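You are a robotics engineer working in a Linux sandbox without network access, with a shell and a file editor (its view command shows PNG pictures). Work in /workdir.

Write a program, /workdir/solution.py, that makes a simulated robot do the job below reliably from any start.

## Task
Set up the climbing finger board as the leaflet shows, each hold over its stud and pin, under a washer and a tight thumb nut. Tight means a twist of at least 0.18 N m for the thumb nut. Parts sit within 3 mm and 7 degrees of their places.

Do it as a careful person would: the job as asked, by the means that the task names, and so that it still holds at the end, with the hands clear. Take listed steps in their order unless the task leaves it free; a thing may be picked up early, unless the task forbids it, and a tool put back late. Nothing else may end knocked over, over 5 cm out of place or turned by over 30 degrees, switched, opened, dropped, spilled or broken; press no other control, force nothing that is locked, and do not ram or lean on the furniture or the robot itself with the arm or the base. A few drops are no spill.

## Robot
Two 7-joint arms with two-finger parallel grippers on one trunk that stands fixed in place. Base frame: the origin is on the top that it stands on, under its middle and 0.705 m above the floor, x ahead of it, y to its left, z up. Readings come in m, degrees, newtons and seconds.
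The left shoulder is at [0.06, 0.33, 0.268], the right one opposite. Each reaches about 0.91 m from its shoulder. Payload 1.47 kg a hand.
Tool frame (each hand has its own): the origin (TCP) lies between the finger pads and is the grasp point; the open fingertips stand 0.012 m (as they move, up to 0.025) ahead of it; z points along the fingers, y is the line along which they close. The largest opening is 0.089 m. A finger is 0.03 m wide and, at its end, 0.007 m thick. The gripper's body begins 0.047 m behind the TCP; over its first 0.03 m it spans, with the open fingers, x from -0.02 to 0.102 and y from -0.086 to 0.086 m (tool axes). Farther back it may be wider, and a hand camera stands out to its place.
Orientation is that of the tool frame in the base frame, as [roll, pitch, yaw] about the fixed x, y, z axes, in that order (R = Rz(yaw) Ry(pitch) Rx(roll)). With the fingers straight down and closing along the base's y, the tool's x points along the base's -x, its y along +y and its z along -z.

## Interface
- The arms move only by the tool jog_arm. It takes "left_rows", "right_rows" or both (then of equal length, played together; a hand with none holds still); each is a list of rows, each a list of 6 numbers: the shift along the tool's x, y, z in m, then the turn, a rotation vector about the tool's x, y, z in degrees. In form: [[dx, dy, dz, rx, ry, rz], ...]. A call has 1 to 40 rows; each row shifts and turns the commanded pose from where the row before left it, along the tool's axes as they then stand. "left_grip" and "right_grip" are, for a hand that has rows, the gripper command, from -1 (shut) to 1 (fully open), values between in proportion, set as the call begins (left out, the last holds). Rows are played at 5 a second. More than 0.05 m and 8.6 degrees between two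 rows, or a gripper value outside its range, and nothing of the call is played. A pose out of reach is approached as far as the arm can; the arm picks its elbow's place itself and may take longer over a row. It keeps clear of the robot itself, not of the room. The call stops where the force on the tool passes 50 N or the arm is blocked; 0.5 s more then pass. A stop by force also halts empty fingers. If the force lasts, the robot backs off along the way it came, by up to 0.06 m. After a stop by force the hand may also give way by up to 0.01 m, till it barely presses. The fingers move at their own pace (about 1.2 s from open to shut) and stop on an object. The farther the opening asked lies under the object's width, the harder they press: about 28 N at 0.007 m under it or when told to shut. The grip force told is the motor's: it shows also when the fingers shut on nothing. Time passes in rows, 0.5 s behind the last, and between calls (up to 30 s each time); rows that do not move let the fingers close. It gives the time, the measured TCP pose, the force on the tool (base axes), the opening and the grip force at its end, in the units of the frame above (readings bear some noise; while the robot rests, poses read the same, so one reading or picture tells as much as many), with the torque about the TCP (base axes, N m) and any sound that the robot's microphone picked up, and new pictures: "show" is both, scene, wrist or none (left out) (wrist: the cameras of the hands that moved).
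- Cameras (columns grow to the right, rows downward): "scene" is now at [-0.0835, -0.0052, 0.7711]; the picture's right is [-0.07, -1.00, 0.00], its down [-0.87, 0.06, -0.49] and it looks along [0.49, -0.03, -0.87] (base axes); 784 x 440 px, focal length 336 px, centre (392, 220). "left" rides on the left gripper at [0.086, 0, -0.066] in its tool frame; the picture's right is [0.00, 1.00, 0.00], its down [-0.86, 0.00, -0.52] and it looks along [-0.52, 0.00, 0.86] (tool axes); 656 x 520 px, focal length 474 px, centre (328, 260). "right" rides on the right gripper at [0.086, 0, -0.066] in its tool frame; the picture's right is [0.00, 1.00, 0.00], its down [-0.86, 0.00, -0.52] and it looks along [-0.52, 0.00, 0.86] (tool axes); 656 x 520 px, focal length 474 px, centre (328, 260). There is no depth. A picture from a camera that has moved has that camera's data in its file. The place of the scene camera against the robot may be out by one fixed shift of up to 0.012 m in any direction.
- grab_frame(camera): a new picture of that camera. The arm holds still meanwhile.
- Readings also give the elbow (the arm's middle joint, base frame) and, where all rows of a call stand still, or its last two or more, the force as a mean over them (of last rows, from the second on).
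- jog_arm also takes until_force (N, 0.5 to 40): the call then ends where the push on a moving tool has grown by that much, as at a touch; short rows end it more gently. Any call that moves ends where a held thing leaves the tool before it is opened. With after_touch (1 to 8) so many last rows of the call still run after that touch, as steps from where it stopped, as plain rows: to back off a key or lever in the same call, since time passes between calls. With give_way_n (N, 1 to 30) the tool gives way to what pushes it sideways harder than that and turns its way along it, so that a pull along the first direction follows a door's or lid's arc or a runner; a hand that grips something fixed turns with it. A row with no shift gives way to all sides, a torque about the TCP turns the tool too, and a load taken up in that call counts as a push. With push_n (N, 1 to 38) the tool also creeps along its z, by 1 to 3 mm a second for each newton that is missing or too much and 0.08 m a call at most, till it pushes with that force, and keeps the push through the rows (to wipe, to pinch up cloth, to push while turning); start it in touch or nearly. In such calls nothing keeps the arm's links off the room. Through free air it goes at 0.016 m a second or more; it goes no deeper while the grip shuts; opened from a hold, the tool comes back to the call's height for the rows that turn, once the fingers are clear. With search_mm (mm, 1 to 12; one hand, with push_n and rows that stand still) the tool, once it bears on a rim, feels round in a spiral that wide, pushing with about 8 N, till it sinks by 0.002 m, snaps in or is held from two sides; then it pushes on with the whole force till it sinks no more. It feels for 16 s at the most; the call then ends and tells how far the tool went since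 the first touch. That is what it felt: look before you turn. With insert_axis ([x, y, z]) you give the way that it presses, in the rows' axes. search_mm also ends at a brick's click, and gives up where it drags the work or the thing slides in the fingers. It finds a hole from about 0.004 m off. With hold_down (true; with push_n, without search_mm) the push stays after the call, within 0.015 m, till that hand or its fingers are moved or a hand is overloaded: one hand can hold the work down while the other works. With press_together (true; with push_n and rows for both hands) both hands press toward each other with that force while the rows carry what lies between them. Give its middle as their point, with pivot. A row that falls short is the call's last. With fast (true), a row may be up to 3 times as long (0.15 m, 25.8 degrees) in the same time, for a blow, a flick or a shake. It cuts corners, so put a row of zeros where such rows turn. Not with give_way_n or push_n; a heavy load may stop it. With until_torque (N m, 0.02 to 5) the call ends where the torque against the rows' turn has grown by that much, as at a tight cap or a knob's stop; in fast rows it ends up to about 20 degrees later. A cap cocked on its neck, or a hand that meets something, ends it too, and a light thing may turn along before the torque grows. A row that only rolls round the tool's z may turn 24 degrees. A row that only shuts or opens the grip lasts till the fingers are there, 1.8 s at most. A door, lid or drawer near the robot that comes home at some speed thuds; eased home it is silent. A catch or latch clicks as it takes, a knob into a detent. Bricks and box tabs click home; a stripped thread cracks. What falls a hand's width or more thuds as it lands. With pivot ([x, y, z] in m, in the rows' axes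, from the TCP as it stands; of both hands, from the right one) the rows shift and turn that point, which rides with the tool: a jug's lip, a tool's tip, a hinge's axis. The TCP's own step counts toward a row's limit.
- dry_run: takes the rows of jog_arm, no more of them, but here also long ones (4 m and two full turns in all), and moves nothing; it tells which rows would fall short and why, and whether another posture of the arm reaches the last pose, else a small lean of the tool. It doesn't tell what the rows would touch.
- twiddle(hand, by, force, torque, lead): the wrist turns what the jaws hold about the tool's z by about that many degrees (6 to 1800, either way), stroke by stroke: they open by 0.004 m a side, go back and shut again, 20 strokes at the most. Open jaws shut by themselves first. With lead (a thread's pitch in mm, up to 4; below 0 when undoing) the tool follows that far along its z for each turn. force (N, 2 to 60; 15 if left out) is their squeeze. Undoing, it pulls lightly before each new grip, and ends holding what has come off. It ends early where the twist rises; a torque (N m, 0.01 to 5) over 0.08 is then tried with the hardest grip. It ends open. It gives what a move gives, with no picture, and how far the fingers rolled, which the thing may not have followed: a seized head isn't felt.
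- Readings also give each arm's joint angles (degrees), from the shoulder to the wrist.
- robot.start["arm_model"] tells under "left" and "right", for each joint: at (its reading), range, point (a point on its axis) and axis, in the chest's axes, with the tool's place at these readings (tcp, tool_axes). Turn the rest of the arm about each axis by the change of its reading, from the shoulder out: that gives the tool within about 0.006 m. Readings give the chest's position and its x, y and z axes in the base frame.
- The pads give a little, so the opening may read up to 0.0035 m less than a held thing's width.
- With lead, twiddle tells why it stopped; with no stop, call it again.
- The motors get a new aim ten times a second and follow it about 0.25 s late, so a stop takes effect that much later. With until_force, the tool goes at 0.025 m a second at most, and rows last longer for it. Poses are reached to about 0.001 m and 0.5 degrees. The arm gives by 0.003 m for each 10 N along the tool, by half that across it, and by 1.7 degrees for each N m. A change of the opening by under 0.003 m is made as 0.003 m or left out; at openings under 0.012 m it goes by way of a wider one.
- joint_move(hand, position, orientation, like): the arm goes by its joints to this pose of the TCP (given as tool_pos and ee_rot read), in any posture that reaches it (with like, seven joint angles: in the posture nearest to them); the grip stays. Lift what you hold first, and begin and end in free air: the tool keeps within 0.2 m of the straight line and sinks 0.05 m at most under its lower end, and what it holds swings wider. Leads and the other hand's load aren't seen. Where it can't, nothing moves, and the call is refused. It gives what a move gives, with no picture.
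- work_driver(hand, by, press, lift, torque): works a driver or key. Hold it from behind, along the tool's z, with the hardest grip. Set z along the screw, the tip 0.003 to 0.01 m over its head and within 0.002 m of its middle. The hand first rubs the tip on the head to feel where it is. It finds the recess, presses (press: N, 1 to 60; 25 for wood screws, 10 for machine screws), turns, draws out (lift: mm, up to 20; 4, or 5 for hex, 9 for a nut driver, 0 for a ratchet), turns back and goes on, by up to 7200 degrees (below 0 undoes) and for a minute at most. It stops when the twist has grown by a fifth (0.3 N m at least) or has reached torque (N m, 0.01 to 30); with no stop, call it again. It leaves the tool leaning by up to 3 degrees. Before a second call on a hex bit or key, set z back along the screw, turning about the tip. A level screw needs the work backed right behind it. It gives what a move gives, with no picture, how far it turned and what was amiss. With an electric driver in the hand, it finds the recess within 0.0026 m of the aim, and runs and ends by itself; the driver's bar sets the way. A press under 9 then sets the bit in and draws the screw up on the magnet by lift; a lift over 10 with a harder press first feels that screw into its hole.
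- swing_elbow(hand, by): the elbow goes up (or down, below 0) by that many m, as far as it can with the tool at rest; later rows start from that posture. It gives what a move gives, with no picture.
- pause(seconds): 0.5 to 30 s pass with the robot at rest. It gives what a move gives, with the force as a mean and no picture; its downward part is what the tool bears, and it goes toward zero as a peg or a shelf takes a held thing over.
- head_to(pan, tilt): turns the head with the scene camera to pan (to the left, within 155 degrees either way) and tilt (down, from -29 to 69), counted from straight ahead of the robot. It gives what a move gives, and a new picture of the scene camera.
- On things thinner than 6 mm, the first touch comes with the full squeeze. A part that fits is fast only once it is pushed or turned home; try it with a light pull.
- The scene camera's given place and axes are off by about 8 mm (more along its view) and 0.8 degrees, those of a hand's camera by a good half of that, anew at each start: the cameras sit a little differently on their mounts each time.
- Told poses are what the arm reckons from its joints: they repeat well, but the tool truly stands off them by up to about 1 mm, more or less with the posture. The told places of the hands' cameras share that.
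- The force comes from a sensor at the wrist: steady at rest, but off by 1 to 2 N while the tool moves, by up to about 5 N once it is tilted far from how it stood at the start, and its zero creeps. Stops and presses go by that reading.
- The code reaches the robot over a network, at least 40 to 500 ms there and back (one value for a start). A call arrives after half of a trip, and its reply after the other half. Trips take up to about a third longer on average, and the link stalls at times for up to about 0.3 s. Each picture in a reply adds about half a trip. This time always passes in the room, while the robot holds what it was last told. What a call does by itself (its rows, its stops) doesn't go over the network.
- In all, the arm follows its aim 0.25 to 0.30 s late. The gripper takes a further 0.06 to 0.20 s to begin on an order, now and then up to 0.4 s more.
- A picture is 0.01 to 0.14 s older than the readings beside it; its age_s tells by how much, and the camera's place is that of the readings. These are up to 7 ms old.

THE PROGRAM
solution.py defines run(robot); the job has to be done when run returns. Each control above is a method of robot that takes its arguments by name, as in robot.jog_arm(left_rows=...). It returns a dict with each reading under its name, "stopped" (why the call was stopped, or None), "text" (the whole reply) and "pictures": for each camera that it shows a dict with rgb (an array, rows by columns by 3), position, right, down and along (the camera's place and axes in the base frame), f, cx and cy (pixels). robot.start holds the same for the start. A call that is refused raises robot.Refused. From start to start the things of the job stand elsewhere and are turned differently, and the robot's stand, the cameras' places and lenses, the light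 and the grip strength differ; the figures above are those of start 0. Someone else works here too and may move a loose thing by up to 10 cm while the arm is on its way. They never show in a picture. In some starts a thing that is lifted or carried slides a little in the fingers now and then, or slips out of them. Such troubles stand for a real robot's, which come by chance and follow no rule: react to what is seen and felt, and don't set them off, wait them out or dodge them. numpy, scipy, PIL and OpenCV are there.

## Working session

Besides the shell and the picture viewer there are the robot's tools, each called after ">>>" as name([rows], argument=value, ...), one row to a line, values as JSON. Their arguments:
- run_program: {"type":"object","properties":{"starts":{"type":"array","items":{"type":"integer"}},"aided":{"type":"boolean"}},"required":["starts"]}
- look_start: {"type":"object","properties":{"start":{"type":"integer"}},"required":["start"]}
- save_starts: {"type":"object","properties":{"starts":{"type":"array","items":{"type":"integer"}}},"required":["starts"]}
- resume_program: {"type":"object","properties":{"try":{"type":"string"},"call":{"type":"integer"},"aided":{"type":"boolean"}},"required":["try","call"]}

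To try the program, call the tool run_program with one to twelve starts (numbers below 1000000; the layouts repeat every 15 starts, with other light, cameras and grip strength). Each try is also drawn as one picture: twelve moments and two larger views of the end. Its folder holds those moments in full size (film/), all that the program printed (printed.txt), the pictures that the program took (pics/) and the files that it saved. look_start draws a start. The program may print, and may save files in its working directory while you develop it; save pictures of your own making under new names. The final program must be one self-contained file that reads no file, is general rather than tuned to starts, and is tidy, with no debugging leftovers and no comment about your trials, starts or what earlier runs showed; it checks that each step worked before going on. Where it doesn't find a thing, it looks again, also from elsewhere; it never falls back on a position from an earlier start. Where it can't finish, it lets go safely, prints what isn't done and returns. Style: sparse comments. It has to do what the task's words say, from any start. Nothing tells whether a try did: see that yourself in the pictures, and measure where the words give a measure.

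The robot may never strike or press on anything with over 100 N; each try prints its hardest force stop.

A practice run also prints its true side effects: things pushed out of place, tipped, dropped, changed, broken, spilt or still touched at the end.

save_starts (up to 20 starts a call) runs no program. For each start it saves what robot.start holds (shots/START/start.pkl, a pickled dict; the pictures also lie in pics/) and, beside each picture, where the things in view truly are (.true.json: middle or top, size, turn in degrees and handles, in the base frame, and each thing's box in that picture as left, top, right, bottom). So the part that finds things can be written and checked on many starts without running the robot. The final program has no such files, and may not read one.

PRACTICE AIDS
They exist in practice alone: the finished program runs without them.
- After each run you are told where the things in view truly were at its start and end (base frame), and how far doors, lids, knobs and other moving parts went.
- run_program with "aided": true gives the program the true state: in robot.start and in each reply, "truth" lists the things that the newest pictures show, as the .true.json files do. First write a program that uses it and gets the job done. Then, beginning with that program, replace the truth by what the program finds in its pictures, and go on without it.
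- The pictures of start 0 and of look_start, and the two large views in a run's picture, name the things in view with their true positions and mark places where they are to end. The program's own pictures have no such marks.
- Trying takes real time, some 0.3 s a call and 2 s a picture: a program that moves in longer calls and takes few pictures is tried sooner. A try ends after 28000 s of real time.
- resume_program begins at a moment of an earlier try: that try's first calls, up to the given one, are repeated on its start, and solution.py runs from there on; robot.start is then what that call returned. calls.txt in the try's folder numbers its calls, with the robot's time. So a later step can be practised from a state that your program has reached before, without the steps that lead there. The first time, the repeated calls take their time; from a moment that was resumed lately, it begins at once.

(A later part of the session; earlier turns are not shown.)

```bash
cd /workdir && cat src/e1_find.py src/f_room.py
```

```text
# ---------------------------------------------------------------- finding things

LEVELS = np.array([0, 9, 26]) * MM    # table, tray or mat, board
FLAT = (20, 20, 1, 0.2, 0.2, 20)
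WIDE_REACHES = (16, 12, 8, 5, 3, 2)


def from_above(view, z):
    """The picture laid on the level z at one pixel to the mm, which pixels were seen, and its corner."""
    h, w = view.rgb.shape[:2]
    corners = np.clip(view.drop([(0, 0), (w, 0), (0, h), (w, h)], z), view.eye - 0.4, view.eye + 0.4)
    low, high = corners.min(0), corners.max(0) + 0.02
    image, seen = view.flattened(flat_pose(0, 0, z), low, high)
    return image, seen, np.r_[low[:2], z]


def peaks(response, seen, radius, least, corner):
    clear = cv2.erode(seen.astype(np.uint8), np.ones((2 * radius + 1,) * 2, np.uint8)) > 0
    y, x = np.nonzero((response == ndimage.maximum_filter(response, 2 * radius + 1)) & (response > least) & clear)
    order = np.argsort(-response[y, x])
    return (corner + np.c_[x, y, 0 * x] * MM)[order]


def kernel_grid(radius):
    x, y = np.meshgrid(*[np.arange(-radius, radius + 1)] * 2)
    return np.hypot(x, y), np.arctan2(y, x)


def dark_discs(view, z, radius):
    """Middles of the discs on the level z that are darker than all sides around them."""
    image, seen, corner = from_above(view, z)
    light = np.log(image.mean(2) + 15)
    r, angle = kernel_grid(int(1.25 * radius + 4))
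    mean = lambda mask: cv2.filter2D(light, -1, mask / mask.sum())
    ring = (r > radius + 1) & (r < 1.25 * radius + 4)
    around = np.min([mean(ring & (np.cos(angle - a) > 0.6)) for a in np.arange(6) * np.pi / 3], 0)
    return peaks(around - mean(r < radius), seen, radius, 0.15, corner)


def washer_rings(view, z):
    """Middles of the places on the level z with round edges of a washer's two sizes."""
    image, seen, corner = from_above(view, z)
    light = np.log(image.mean(2) + 15)
    gx, gy = (cv2.Sobel(light, -1, *order) / 8 for order in ((1, 0), (0, 1)))
    size = gx ** 2 + gy ** 2 + 0.015 ** 2
    r, angle = kernel_grid(14)
    roundness = []
    for radius in (11, 5):
        ring = np.exp(-((r - radius) / 1.2) ** 2)
        roundness.append((cv2.filter2D((gx ** 2 - gy ** 2) / size, -1, ring * np.cos(2 * angle))
                          + cv2.filter2D(2 * gx * gy / size, -1, ring * np.sin(2 * angle))) / ring.sum())
    return peaks(np.minimum(*roundness) + 0.3 * np.maximum(*roundness), seen, 8, 0.45, corner)


def pairs(points, apart, tolerance):
    """Middle and heading of each two points that lie so far apart."""
    return [((a + b) / 2, heading(b - a)) for i, a in enumerate(points) for b in points[:i]
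            if abs(np.linalg.norm(b - a) - apart) < tolerance]


def best_fit(shape, guesses, views, **options):
    fits = [fit(shape, T, views, **options) for T in guesses]
    return max(fits, key=lambda f: f.merit, default=None)


def refit(shape, T, views, doubts=LOOSE, reaches=(4, 2.5, 2)):
    """Fits a loose part, and takes it to lie flat unless the pictures clearly say otherwise."""
    found = fit(shape, T, views, doubts, reaches=reaches)
    axis, middle = found.pose[:3, 2], apply(found.pose, shape.middle)
    if angle_between(axis, UP) < 20:
        level = pose(swing(axis, UP) @ found.pose[:3, :3], middle) @ pose(p=-shape.middle)
        flat = fit(shape, level, views, (*doubts[:3], 0.02, 0.02, doubts[5]), reaches=(4, 2.5, 2))
        if flat.merit > found.merit - (0.15 if shape is WASHER else 0.05):
            return flat
    return found


def find_board(view):
    spots = dark_discs(view, BOARD_TOP, 13)[:30]
    holes = np.array(PEG_HOLES) * MM
    guesses = []
    for middle, yaw in pairs(spots, 80 * MM, 6 * MM):
        for way in (yaw, yaw + 180):
            T = flat_pose(*middle[:2], 0, way) @ flat_pose(*-holes[1], 0)
            miss, k = cKDTree(spots[:, :2]).query(apply(T, np.c_[holes, np.zeros(6)])[:, :2])
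            if (miss < 7 * MM).sum() >= 5:
                guesses.append(rigid_fit(holes[miss < 7 * MM], spots[k[miss < 7 * MM]])[0])
    found = best_fit(BOARD, guesses, [view], doubts=(10, 10, 8, 1, 1, 3), reaches=(8, 5, 3, 2))
    return found.pose if found and found.holes > 0.6 and found.score > 0.5 else None


def find_panels(shape, views, count=4):
    """The likeliest places, best first, of a large shape whose level edges show as straight lines."""
    corners = shape.points[shape.points[:, 2] == (shape.height if shape is not LEAFLET else shape.points[:, 2].min())]
    sides = [(a, b) for a in corners for b in corners if np.count_nonzero(a != b) == 1]
    face = shape.points[shape.points[:, 2] > 0][[0, 1, 3, 2, 0]]
    border = np.vstack([np.linspace(a, b, 14)[1:-1] for a, b in zip(face, face[1:])])
    guesses, nearness = [], []
    for view in views:
        canvas = np.ones(view.rgb.shape[:2], np.uint8)
        for channel in (0, 2):
            lines = cv2.createLineSegmentDetector().detect(np.ascontiguousarray(view.rgb[:, :, channel]))[0]
            for ends in [] if lines is None else lines.reshape(-1, 2, 2):
                p, q = view.drop(ends, corners[0, 2])
                if np.linalg.norm(ends[1] - ends[0]) > 25:
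                    cv2.line(canvas, *map(tuple, np.round(ends).astype(int)), 0)
                if 0.04 < np.linalg.norm(q - p) < 0.45:
                    for start, end in ((p, q), (q, p)):
                        guesses += [flat_pose(*start[:2], 0, heading(end - start) - heading(b - a))
                                    @ flat_pose(*-a[:2], 0) for a, b in sides]
        nearness.append(ramp(cv2.distanceTransform(canvas, cv2.DIST_L2, 3), 8, 2).astype(np.float32))
    if not guesses:
        return []
    guesses = np.array(guesses)
    points = np.einsum("nij,kj->nki", guesses[:, :3, :3], border) + guesses[:, None, :3, 3]
    hits, tries = 0, 8
    for view, near in zip(views, nearness):
        pixels = view.project(points)
        shown = view.shows(pixels)
        hits = hits + (view.sample(near, pixels) * shown).reshape(-1, 4, 12).sum(2)
        tries = tries + shown.reshape(-1, 4, 12).sum(2)
    merit, middles, fits = np.sqrt(hits / tries).sum(1), points.mean(1), []
    for _ in range(count):
        k = merit.argmax()
        fits.append(fit(shape, guesses[k], views, (10, 10, 0.5, 0.02, 0.02, 3), reaches=(10, 6, 3, 2)))
        merit[np.linalg.norm(middles - middles[k], axis=1) < 0.015] = 0
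    return sorted(fits, key=lambda f: -f.score)


def resting_turns(shape):
    """Ways in which a part may lie."""
    yaws = np.arange(0, 360, 15 if shape.size > 0.03 else 30)
    if shape is PEG:
        return [np.eye(3)] + [turn(2, yaw) @ turn(1, tilt) for tilt in (25, 50, 70, 90) for yaw in yaws]
    if shape is NUT:
        return ([turn(1, tilt) @ turn(2, spin) for tilt in (0, 180) for spin in (0, 15)]
                + [turn(2, yaw) @ turn(1, tilt) for tilt in (20, 45, 90, 150) for yaw in yaws])
    rolls = (0, 90) if shape in RUNGS.values() else (0, 180)
    return [turn(2, yaw) @ turn(0, roll) for roll in rolls for yaw in yaws]


def colour_guesses(shape, view, pixel, views, count):
    """Poses at the pixel that put most of the part on its colour in all views, each unlike the others."""
    turns = np.array(resting_turns(shape))
    hull = shape.points[ConvexHull(shape.points).vertices] - shape.middle
    probes = hull[(hull / np.ptp(hull, axis=0) @ np.vstack([circle(1, 10) + UP * z for z in (-1, 1)]).T).argmax(0)]
    probes = np.einsum("nij,kj->nki", turns, np.vstack([0.92 * probes, 0.6 * probes[::2]]))
    heights = LEVELS[:, None] - (hull @ turns[:, 2].T).min(0)
    aside = np.vstack([np.zeros(3), circle(0.15 * shape.size, 6)])
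    middles = view.drop(pixel, heights[..., None])[None] + aside[:, None, None]
    hits, tries = 0, 3
    for other in views:
        points = (middles[..., None, :] + probes).reshape(-1, probes.shape[1], 3)
        shown = other.sees(points)
        hits = hits + (other.sample(other.likeness(shape.colour), other.project(points)) * shown).sum(1)
        tries = tries + shown.sum(1)
    merit = (hits / tries).reshape(-1, len(turns))
    middles, best, guesses = middles.reshape(-1, len(turns), 3), merit.max(0), []
    while len(guesses) < count and best.max() > max(0.45, merit.max() - 0.15):
        k = best.argmax()
        guesses.append(pose(turns[k], middles[merit[:, k].argmax(), k] - turns[k] @ shape.middle))
        alike = turns[:, :, 2] @ turns[k, :, 2] if shape.round else ((turns * turns[k]).sum((1, 2)) - 1) / 2
        best[(np.abs(alike) if shape is PEG else alike) > 0.8] = 0
    return guesses


def guesses_in(shape, view, views, known):
    """For each spot of the view that may be such a part and is not yet explained, the poses worth fitting."""
    def unexplained(point):
        pixel = view.project(point)
        return all(np.linalg.norm(view.project(apply(f.pose, shape.middle)) - pixel) > 0.012 * view.scale(point)
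                   for f in known)

    if shape is WASHER:
        for point in filter(unexplained, washer_rings(view, 20 * MM)[:12]):
            yield [flat_pose(*view.drop(view.project(point), z + shape.height)[:2], z)
                   for z in np.r_[LEVELS, 16 * MM, 48 * MM]]
        return
    if shape in RUNGS.values():
        spots = dark_discs(view, 30 * MM, 4)[:40]
        for middle, yaw in pairs(spots, 2 * DOWEL_OFFSET * MM, 5 * MM):
            if unexplained(middle) and view.sample(view.likeness(shape.colour), view.project([middle]))[0] > 0.3:
                yield [flat_pose(*view.drop(view.project(middle), z + shape.height)[:2], z, yaw) for z in LEVELS]
    mask = (view.likeness(shape.colour) > 0.5) & ~view.cover()
    for _ in range(2 if shape.round else 1):
        for f in known:
            mask &= ~view.paint(shape.bodies, f.pose, 4)
        blobs = cv2.morphologyEx(mask.astype(np.uint8), cv2.MORPH_OPEN, np.ones((5, 5), np.uint8))
        _, _, stats, pixels = cv2.connectedComponentsWithStats(blobs)
        before = len(known)
        for area, pixel in zip(stats[1:, cv2.CC_STAT_AREA], pixels[1:]):
            point = view.drop(pixel, 0.025)
            share = area / view.scale(point) ** 2 / (np.ptp(shape.points[:, :2], axis=0).prod())
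            if 0.35 < share < (9 if shape is PEG else 2.5) and unexplained(point):
                yield colour_guesses(shape, view, pixel, views, 2 if shape is PEG else 5)
        if len(known) == before:
            break


def find_parts(shape, views, others=()):
    """Fits, best first, of the parts of one kind that at least two views show, besides those at the other poses."""
    known = [Fit(shape, T, 9, 1, 1) for T in others]
    for view in views:
        for guesses in guesses_in(shape, view, views, known):
            if not guesses:
                continue
            middle = apply(guesses[0], shape.middle)
            showing = [v for v in views if v.shows(v.project(middle))]
            if len(showing) < 2:
                continue
            search = dict(doubts=(10, 10, 6, 15, 15, 20), reaches=(12, 8, 5, 3, 2))
            found = best_fit(shape, guesses, showing, **search)
            if not shape.reversible and found.score > 0.3 and found.merit < 1.3:
                turned = [found.pose @ shape.half_turn(axis) for axis in range(3)]
                found = best_fit(shape, [found.pose] + turned, showing, **search)
            upended = shape.reversible and found.pose[2, 2] < 0
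            found = refit(shape, found.pose @ shape.half_turn(0) if upended else found.pose, showing)
            middle = apply(found.pose, shape.middle)
            twins = [f for f in known if np.linalg.norm(apply(f.pose, shape.middle) - middle) < 0.015]
            if found.convincing and -3 * MM < apply(found.pose, shape.points)[:, 2].min() < 0.07:
                if all(found.merit > f.merit for f in twins):
                    known[:] = [f for f in known if f not in twins] + [found]
    return sorted(known[len(others):], key=lambda f: -f.merit)


# ---------------------------------------------------------------- obstacles

LEAFLET_SIDE = np.array([[-0.003, 0.0], [0.149, 0.265], [0.193, 0.0]])    # foot, top edge and heel
LEAFLET_HALF_WIDTH = 0.213
MAST = [((0, 0, 0), (0, 0, .07), .05), ((-.05, 0, .115), (.05, 0, .115), .035),
        ((0, 0, .11), (-.16, 0, .74), .03), ((-.16, 0, .78), (-.08, 0, .78), .11)]
ARM_FOOT = [post([(67, 0), (67, 14)], 0, 0), post([(49, 0), (49, 200)], 0, 0)]
CLUTTER_HEIGHT = 0.23
PARTS_HEIGHT = 0.085
COMPASS = turn(2, np.arange(0, 360, 22.5))[:, :2, 0]


def to_segment(points, a, b):
    t = np.clip((points - a) @ (b - a) / ((b - a) @ (b - a)), 0, 1)
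    return np.linalg.norm(points - a - t[..., None] * (b - a), axis=-1)


class Solid:
    """A prism around a shape."""

    def __init__(self, shape, T):
        self.back = inv(T)
        self.walls = (shape.points[:, :2] @ COMPASS.T).max(0)
        self.low, self.high = shape.points[:, 2].min(), shape.height
        points = apply(T, shape.points)
        self.box = points.min(0) - 0.005, points.max(0) + 0.005

    def beside(self, points):
        return (apply(self.back, points)[..., :2] @ COMPASS.T - self.walls).max(-1)

    def gap(self, points):
        z, side = points @ self.back[2, :3] + self.back[2, 3], self.beside(points)
        cap = np.maximum(z - self.high, self.low - z)
        return np.hypot(np.maximum(side, 0), np.maximum(cap, 0)) + np.minimum(np.maximum(side, cap), 0)


class Part:
    def __init__(self, shape, T):
        self.shape = shape
        self.placed = self.doubted = self.moved = False
        self.sought = None    # the pose around which it was last looked for in vain
        self.move(T)

    def move(self, T):
        self.pose, self.solid, self.middle = T, Solid(self.shape, T), apply(T, self.shape.middle)


class Room:
    """What is known of the bench. Until the leaflet is found, nothing under its height counts as free."""

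    def __init__(self):
        self.leaflet = None
        self.slabs, self.posts, self.feet, self.parts = [], [], [], []

    def add_slab(self, shape, T):
        self.slabs.append(Solid(shape, T))
        self.posts += [Solid(post, T) for post in shape.posts]

    def clearance(self, points):
        """Distance to the camera mast and the leaflet's stand."""
        gap = np.min([to_segment(points, np.array(a), np.array(b)) - r for a, b, r in MAST], 0)
        if self.leaflet is not None:
            p = apply(inv(self.leaflet), points)
            foot, top, heel = LEAFLET_SIDE
            side = np.minimum(to_segment(p[..., 1:], foot, top), to_segment(p[..., 1:], top, heel))
            side = np.where(p[..., 2] < np.interp(p[..., 1], *LEAFLET_SIDE.T), 0, side)
            gap = np.minimum(gap, np.hypot(side, np.maximum(np.abs(p[..., 0]) - LEAFLET_HALF_WIDTH, 0)))
        return gap

    def headroom(self, points):
        """Distance to the unknown things that may stand away from the board, the mat and the tray."""
        if self.leaflet is None:
            return points[..., 2] - LEAFLET_SIDE[1, 1]
        gap = points[..., 2] - CLUTTER_HEIGHT
        low = gap < 0.08
        inside = 0.14 - np.min([slab.beside(points[low]) for slab in self.slabs], 0)
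        gap[low] = np.hypot(np.maximum(inside, 0), np.maximum(gap[low], 0))
        return gap

    def gap(self, points, solids, horizon):
        """Distance to the nearest of the solids, up to the horizon."""
        flat = points.reshape(-1, 3)
        gap, low, high = np.full(len(flat), horizon), flat.min(0) - horizon, flat.max(0) + horizon
        for solid in solids:
            if (solid.box[0] < high).all() and (solid.box[1] > low).all():
                near = ((flat > solid.box[0] - horizon) & (flat < solid.box[1] + horizon)).all(1)
                gap[near] = np.minimum(gap[near], solid.gap(flat[near]))
        return gap.reshape(points.shape[:-1])

    def things(self, but=None):
        return self.posts + self.feet + [part.solid for part in self.parts if part is not but]

    def settled(self, shape, T):
        """T moved onto the surface that the part all but rests on."""
        points = apply(T, shape.points)
        gap = min(points[:, 2].min(), self.gap(points, self.slabs, 0.02).min())
        return shifted(T, -UP * gap) if abs(gap) < 2.5 * MM else T

    def bears(self, part):
        """Whether a part could be lying there: on something, and not inside anything."""
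        points = apply(part.pose, np.vstack([part.shape.points, (part.shape.points + part.shape.middle) / 2]))
        others = [p.solid for p in self.parts if not p.doubted]
        under = min(points[:, 2].min(), self.gap(points, self.slabs + self.posts + others, 0.02).min())
        sunk = min(points[:, 2].min(), self.gap(points, self.slabs, 0.02).min())
        return under < 5 * MM and sunk > -3 * MM and self.clearance(part.middle) > 4 * MM

    def hand_gaps(self, T, openings, but):
        """How far the hand stays from the surfaces under it and from the things around it."""
        points = apply(T, np.vstack([finger_points(round(w, 3)) for w in openings] + [BODY_POINTS]))
        low = points[points[:, 2] < 0.1]
        tall = self.clearance(points[::17]).min() - 2 * MM
        if tall < 0.02:
            tall = self.clearance(points[::2]).min() - 2 * MM
        if not len(low):
            return 0.02, tall
        return (min(low[:, 2].min(), self.gap(low, self.slabs, 0.01).min()),
                min(tall, self.gap(low, self.things(but), 0.01).min()))


def lattice(corners, spacing):
    """Points on the faces of a six-sided body, whose eight corners are given as by block."""
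    c = corners.reshape(2, 2, 2, 3)
    counts = [int(np.linalg.norm(np.diff(c, axis=k), axis=-1).max() / spacing) + 2 for k in range(3)]
    a, b, d = (np.linspace((1, 0), (0, 1), n) for n in counts)
    shell = np.ones(counts, bool)
    shell[1:-1, 1:-1, 1:-1] = False
    return np.einsum("ai,bj,dk,ijkn->abdn", a, b, d, c)[shell]


@lru_cache(None)
def finger_points(opening):
    return np.vstack([lattice(piece, 0.0045 if k % 4 < 2 else 0.009) for k, piece in enumerate(finger_bodies(opening))])


BODY_POINTS = np.vstack([lattice(piece, 0.011) for piece in (
    np.vstack([block((-22, 26), (-53, 53), (-45,)), block((-40, 38), (-50, 50), (-150,))]),
    block((-59, -30), (-17, 17), (-123, -79)),
    np.vstack([block((20, 35), (-6, 6), (-125,)), block((72, 92), (-6, 6), (-88,))]),
    block((-17, 17), (-16, 16), (-17, 17)) @ turn(1, CAMERA_TILT) + (0.092, 0, -0.078))])
```

```bash
cd /workdir && cat src/g_arm.py
```

```text
# ---------------------------------------------------------------- moving an arm

STILL = [0.0] * 6
MARGIN = 3 * MM
FINE_WRIST = np.arange(-171.0, 172, 0.75)


def grip_for(opening):
    return float(np.clip(2 * opening / FULL_OPENING - 1, -1, 1))


class Arm:
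    def __init__(self, robot, hand, room):
        self.robot, self.hand, self.room = robot, hand, room
        self.kin = Kinematics(hand, robot.start)
        room.feet += [Solid(piece, flat_pose(*self.kin.shoulder[:2], 0)) for piece in ARM_FOOT]
        self.other = None
        self.mount, self.calibrated, self.board = MOUNT, False, None
        self.load, self.grip = None, None    # the part in the fingers and its pose in the tool's frame
        self.asked = FULL_OPENING
        self.chance = np.random.default_rng(0)
        self.read(robot.start)

    def read(self, reply):
        get = lambda name: np.array(reply[f"{self.hand}_{name}"], float)
        self.tcp = pose(Rotation.from_euler("xyz", get("ee_rot"), degrees=True).as_matrix(), get("tool_pos"))
        self.q, self.force, self.torque = get("joint angles"), get("wrist_force"), get("ft_torque")
        self.opening = float(get("grip_width"))
        self.text, self.stopped = reply["text"], reply["stopped"]

    def call(self, control, **arguments):
        try:
            reply = getattr(self.robot, control)(**arguments)
        except self.robot.Refused as refusal:
            raise Refusal(f"{control} was refused: {refusal}")
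        self.read(reply)
        if self.load and self.opening < self.asked + 1.5 * MM:
            part, self.load = self.load, None
            part.move(shifted(self.tcp @ self.grip, -UP * max((self.tcp @ self.grip)[2, 3] - BOARD_TOP, 0)))
            part.doubted = True
            raise Trouble(f"the {part.shape.name} slipped out of the fingers")
        return reply

    def look(self):
        return View(self.robot.grab_frame(camera=self.hand)["pictures"][self.hand], self)

    def rows(self, start, end, step):
        spin = rotvec(start[:3, :3].T @ end[:3, :3])
        n = int(max(distance(start, end) / step, np.degrees(np.linalg.norm(spin)) / 8)) + 1
        shift = (end[:3, 3] - start[:3, 3]) / n
        axes = start[:3, :3] @ Rotation.from_rotvec(np.outer(np.arange(n) / n, spin)).as_matrix()
        return [np.r_[R.T @ shift, np.degrees(spin) / n].tolist() for R in axes]

    def jog(self, *poses, step=0.03, opening=None, rest=0, **options):
        """Straight moves through the poses. Returns whether they ran to their end."""
        rows, last = [], self.tcp
        for T in poses:
            rows += self.rows(last, T, step)
            last = T
        rows += [STILL] * rest
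        if opening is not None:
            self.asked, options[f"{self.hand}_grip"] = opening, grip_for(opening)
        for k in range(0, len(rows), 40):
            self.call("jog_arm", **{f"{self.hand}_rows": rows[k:k + 40]}, **options)
            if self.stopped:
                break
        return not self.stopped and distance(self.tcp, last) < 6 * MM and turn_between(self.tcp, last) < 3

    def must_jog(self, *poses, **options):
        if not self.jog(*poses, **options):
            raise Trouble(f"the {self.hand} arm fell short: {self.stopped}")

    def set_opening(self, opening):
        self.jog(opening=opening, rest=1)

    def fence(self):
        """Keeps the first joint out of the range in which the shoulder's housing would graze the leaflet."""
        kin, angles = self.kin, np.arange(*self.kin.limits[0])
        balls = kin.balls(np.outer(angles, np.eye(7)[0]))[:, kin.link <= 1]
        grazing = angles[(self.room.clearance(balls) - kin.radius[kin.link <= 1]).min(1) < 0.013]
        kin.limits[0] = (grazing[grazing < self.q[0]].max(initial=kin.limits[0, 0]),
                         grazing[grazing > self.q[0]].min(initial=kin.limits[0, 1]))

    def gaps(self, Q, low=False):
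        """The least clearance of each posture. The arm stays above all parts, unless it is to work low."""
        kin, room = self.kin, self.room
        B, r, link = kin.balls(Q), kin.radius, kin.link
        far, hand = link >= 3, link == 7
        if low:
            arm = far & ~hand
            near = np.minimum(B[:, arm, 2], room.gap(B[:, arm], room.slabs + room.things(self.load), 0.09))
            gap = np.minimum((near - r[arm]).min(1), (room.clearance(B[:, ~hand]) - r[~hand]).min(1))
        else:
            arm, lowest = far, (B[:, far, 2] - r[far]).min(1)
            if self.load:
                p, R = kin.frames(Q)
                lowest = np.minimum(lowest, p[:, 7, 2] + (R[:, 7, 2] @ apply(self.grip, self.load.shape.points).T).min(1))
            gap = np.minimum(0.012 + 3 * (lowest - PARTS_HEIGHT), (room.clearance(B) - r).min(1))
        gap = np.minimum(gap, (room.headroom(B[:, arm]) - r[arm]).min(1) + 0.02)
        outer = link >= 4
        gap = np.minimum(gap, B[:, outer, 0].min(1) + 0.2)
        column = to_segment(B[:, outer], kin.shoulder * [1, 1, 0], kin.shoulder) - 0.055
        gap = np.minimum(gap, (column - r[outer]).min(1))
        for near, away in ((link <= 2, link >= 5), (link == 3, hand)):
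            apart = np.linalg.norm(B[:, near, None][:, ::2] - B[:, None, away][:, :, ::2], axis=-1)
            gap = np.minimum(gap, (apart - r[near, None][::2] - r[away][::2]).min((1, 2)))
        theirs = cKDTree(self.other.kin.balls(self.other.q[None])[0])
        apart = theirs.query(B[:, link >= 2], distance_upper_bound=0.25)[0]
        return np.minimum(gap, (apart - r[link >= 2] - 0.08).min(1))

    def strain(self, Q, gap):
        """How much a posture is to be avoided."""
        wrist = np.maximum(25 - np.abs(Q[..., 5]), 0) + np.maximum(-Q[..., 5], 0) + np.maximum(Q[..., 5] - 130, 0)
        return (np.maximum(0.022 - gap, 0) * 150 + np.maximum(0.036 - gap, 0) * 20 + wrist * 0.02
                + np.maximum(25 - self.kin.slack(Q), 0) * 0.05 + np.maximum(np.abs(Q[..., 1]) - 70, 0) * 0.02)

    def trace(self, Q, goals, low=True, steps=4):
        """Where straight moves through the goals lead from each of the postures, and the worst strain on the way."""
        cost = np.zeros(len(Q))
        for goal in goals:
            path = self.kin.follow(Q, goal, steps)
            gap = self.gaps(path.reshape(-1, 7), low).reshape(path.shape[:2])
            reached = np.linalg.norm(self.kin.frames(path[:, -1])[0][:, 7] - goal[:3, 3], axis=1) < MM
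            ok = reached & (gap.min(1) >= MARGIN) & (self.kin.slack(path).min(1) > 1)
            strain = self.strain(path, gap).max(1) + np.abs(np.diff(path, axis=1)).max((1, 2)) * 0.01
            cost = np.maximum(cost, np.where(ok, strain, np.inf))
            Q = path[:, -1]
        return Q, cost

    def rated(self, Q, low=False):
        gap = self.gaps(Q, low)
        return np.where((gap < MARGIN) | (self.kin.slack(Q) < 1), np.inf, self.strain(Q, gap))

    def best_posture(self, T, then=()):
        """The easiest posture at T from which the straight moves `then` stay clear, and its cost."""
        way = lambda Q: np.linalg.norm(Q - self.q, axis=1) * 0.004
        Q = self.kin.postures(T)
        if 0 < len(Q) < 120:
            Q = self.kin.postures(T, FINE_WRIST)
        if not len(Q):
            return None, np.inf
        cost = self.rated(Q)
        keep = np.argsort(cost + way(Q))[:24]
        Q, cost = Q[keep], cost[keep]
        if then and cost[0] < np.inf:
            cost = np.maximum(cost, self.trace(Q, then)[1])
            ends = self.kin.postures(then[-1], FINE_WRIST) if cost.min() > 2.5 else []
            if len(ends):
                ends = ends[np.argsort(self.rated(ends, True))[:12]]
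                starts, back = self.trace(ends, [*then[-2::-1], T], steps=8)
                back = np.max([back, self.rated(starts), self.rated(ends, True)], 0)
                Q, cost = np.vstack([Q, starts]), np.r_[cost, back]
        k = (cost + way(Q)).argmin()
        return Q[k], (cost + way(Q))[k]

    def route(self, goal):
        """Joint-space waypoints to the goal: the straight way if it is free, else one from two growing trees."""
        ends = self.gaps(np.array([self.q, goal]))

        def free(a, b):
            Q = np.linspace(a, b, int(np.abs(b - a).max() / 3) + 2)
            need = np.full(len(Q), 0.02)
            for end, gap in zip((self.q, goal), ends):
                need = np.minimum(need, gap - MM + np.abs(Q - end).max(1) * 0.0004)
            return np.all(self.gaps(Q) >= need)

        def lifted(q, by):
            return self.kin.follow(q[None], shifted(self.kin.tool(q), UP * by), 3)[0, -1]

        ways = ([[goal]] + [[lifted((self.q + goal) / 2, by), goal] for by in (0.03, 0.07)]
                + [[lifted(self.q, by), lifted(goal, by), goal] for by in (0.04, 0.09, 0.15)])
        for way in ways:
            if self.kin.slack(np.array(way)).min() > 0.9 and all(map(free, [self.q] + way, way)):
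                return way
        trees = [([self.q], [-1]), ([goal], [-1])]
        low, high = self.kin.limits.T + [[15], [-15]]

        def grow(tree, target, reach):
            k = np.linalg.norm(np.array(tree[0]) - target, axis=1).argmin()
            step = target - tree[0][k]
            new = tree[0][k] + step * min(1, reach / (np.abs(step).max() + 1e-9))
            if not free(tree[0][k], new):
                return None
            tree[0].append(new)
            tree[1].append(k)
            return new

        def branch(tree):
            k, nodes = len(tree[0]) - 1, []
            while k >= 0:
                nodes.append(tree[0][k])
                k = tree[1][k]
            return nodes

        for n in range(600):
            middle = self.q + (goal - self.q) * self.chance.random()
            middle[1] *= self.chance.random()
            sample = np.clip(middle + self.chance.normal(size=7) * (10 + n / 8), low, high)
            new = grow(trees[n % 2], sample, 50)
            if new is not None and grow(trees[1 - n % 2], new, 400) is not None:
                nodes = branch(trees[0])[::-1] + branch(trees[1])[1:]
                way, k = [], 0
                while k < len(nodes) - 1:
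                    k = next(j for j in range(len(nodes) - 1, k, -1) if j == k + 1 or free(nodes[k], nodes[j]))
                    way.append(nodes[k])
                return way
        raise Trouble(f"no free way for the {self.hand} arm")

    def legs(self, a, b):
        """Splits a joint move so that the tool stays near the straight line in each piece."""
        p = self.kin.frames(np.linspace(a, b, 15))[0][:, 7]
        astray = to_segment(p, p[0], p[-1] + 1e-9).max() > 0.1 or p[:, 2].min() < min(p[0, 2], p[-1, 2]) - 0.03
        if astray or np.abs(b - a).max() > 150:
            return self.legs(a, (a + b) / 2) + self.legs((a + b) / 2, b)
        return [b]

    def joint_leg(self, a, b, splits=2):
        T = self.kin.tool(b)
        angles = Rotation.from_matrix(T[:3, :3]).as_euler("xyz", degrees=True)
        try:
            self.call("joint_move", hand=self.hand, position=T[:3, 3].tolist(), orientation=angles.tolist(),
                      like=b.tolist())
        except Refusal:
            if not splits:
                raise
            self.joint_leg(a, (a + b) / 2, splits - 1)
            return self.joint_leg((a + b) / 2, b, splits - 1)
        if self.stopped or np.abs(self.q - b).max() > 30:
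            raise Trouble(f"the {self.hand} arm left its way: {self.stopped}")

    def travel(self, goal):
        last = self.q
        for waypoint in self.route(goal):
            for q in self.legs(last, waypoint):
                self.joint_leg(last, q)
                last = q

    def go(self, T, then=()):
        """Goes to T above the parts, straight if that leaves the arm well placed for the moves `then`."""
        q, cost = self.best_posture(T, then)
        path = self.kin.follow(self.q[None], T, 16)[0]
        gap = self.gaps(path)
        smooth = np.abs(np.diff(path, axis=0)).max() < 14 and self.kin.slack(path).min() > 20
        if smooth and gap.min() > min(gap[0], gap[-1], 0.02) - MM and gap[-1] >= MARGIN:
            strain = max(self.strain(path[-1], gap[-1]), self.trace(path[-1:], then)[1][0])
            if strain < cost + 0.2 and distance(self.kin.tool(path[-1]), T) < MM:
                return self.must_jog(T, step=0.025 if self.load else 0.045)
        if not np.isfinite(cost):
            raise Trouble(f"no posture of the {self.hand} arm reaches {np.round(T[:3, 3], 3)}")
        self.travel(q)

    def raised(self, T, load=None, grip=None):
        """T lifted until the hand, and a part in it, are above all other parts."""
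        hand = self.kin.link == 7
        lowest = (apply(T, self.kin.centre[hand])[:, 2] - self.kin.radius[hand]).min()
        if load:
            lowest = min(lowest, apply(T @ grip, load.shape.points)[:, 2].min())
        return shifted(T, UP * max(PARTS_HEIGHT + 0.008 - lowest, 0))

    def rise(self):
        T = self.raised(self.tcp, self.load, self.grip)
        if distance(T, self.tcp) > MM:
            self.must_jog(T, step=0.02)

    def viewpoint(self, target, reach, bearing, slant, roll):
        """Tool pose from which the camera, `slant` off the plumb line toward the bearing, looks at the target."""
        sight = swing(UP, turn(2, bearing) @ turn(1, slant) @ UP) @ hand_down(roll)
        camera = pose(sight @ turn(2, 90) @ turn(0, -7), target - reach * sight[:, 2])
        return camera @ inv(self.mount)

    def observe(self, target, reach, stations, rolls=range(0, 360, 30)):
        """A picture of the target from the easiest of the stations (bearing, slant), or None."""
        options = [self.viewpoint(target, reach, *station, roll) for station in stations for roll in rolls]
        options.sort(key=lambda T: turn_between(T, self.tcp) + 300 * distance(T, self.tcp))
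        best, least, found = None, np.inf, 0
        for T in options:
            cost = self.best_posture(T)[1]
            found += np.isfinite(cost)
            if cost < least:
                best, least = T, cost
            if least < 0.5 or found >= 6 and least < 2.5:
                break
        if best is None:
            return None
        self.go(best)
        return self.look()

    def park(self):
        """Out of the other arm's way, high over the side of the bench."""
        side = np.sign(self.kin.shoulder[1])
        place = self.kin.shoulder + (0.36, 0.18 * side, 0.1)
        if np.linalg.norm(self.tcp[:3, 3] - place) > 0.02:
            self.rise()
            yaw = heading(self.tcp[:, 0])
            self.go(min((pose(hand_down(yaw + more), place) for more in (0, 60, -60, 120, -120, 180)),
                        key=lambda T: self.best_posture(T)[1]))
```

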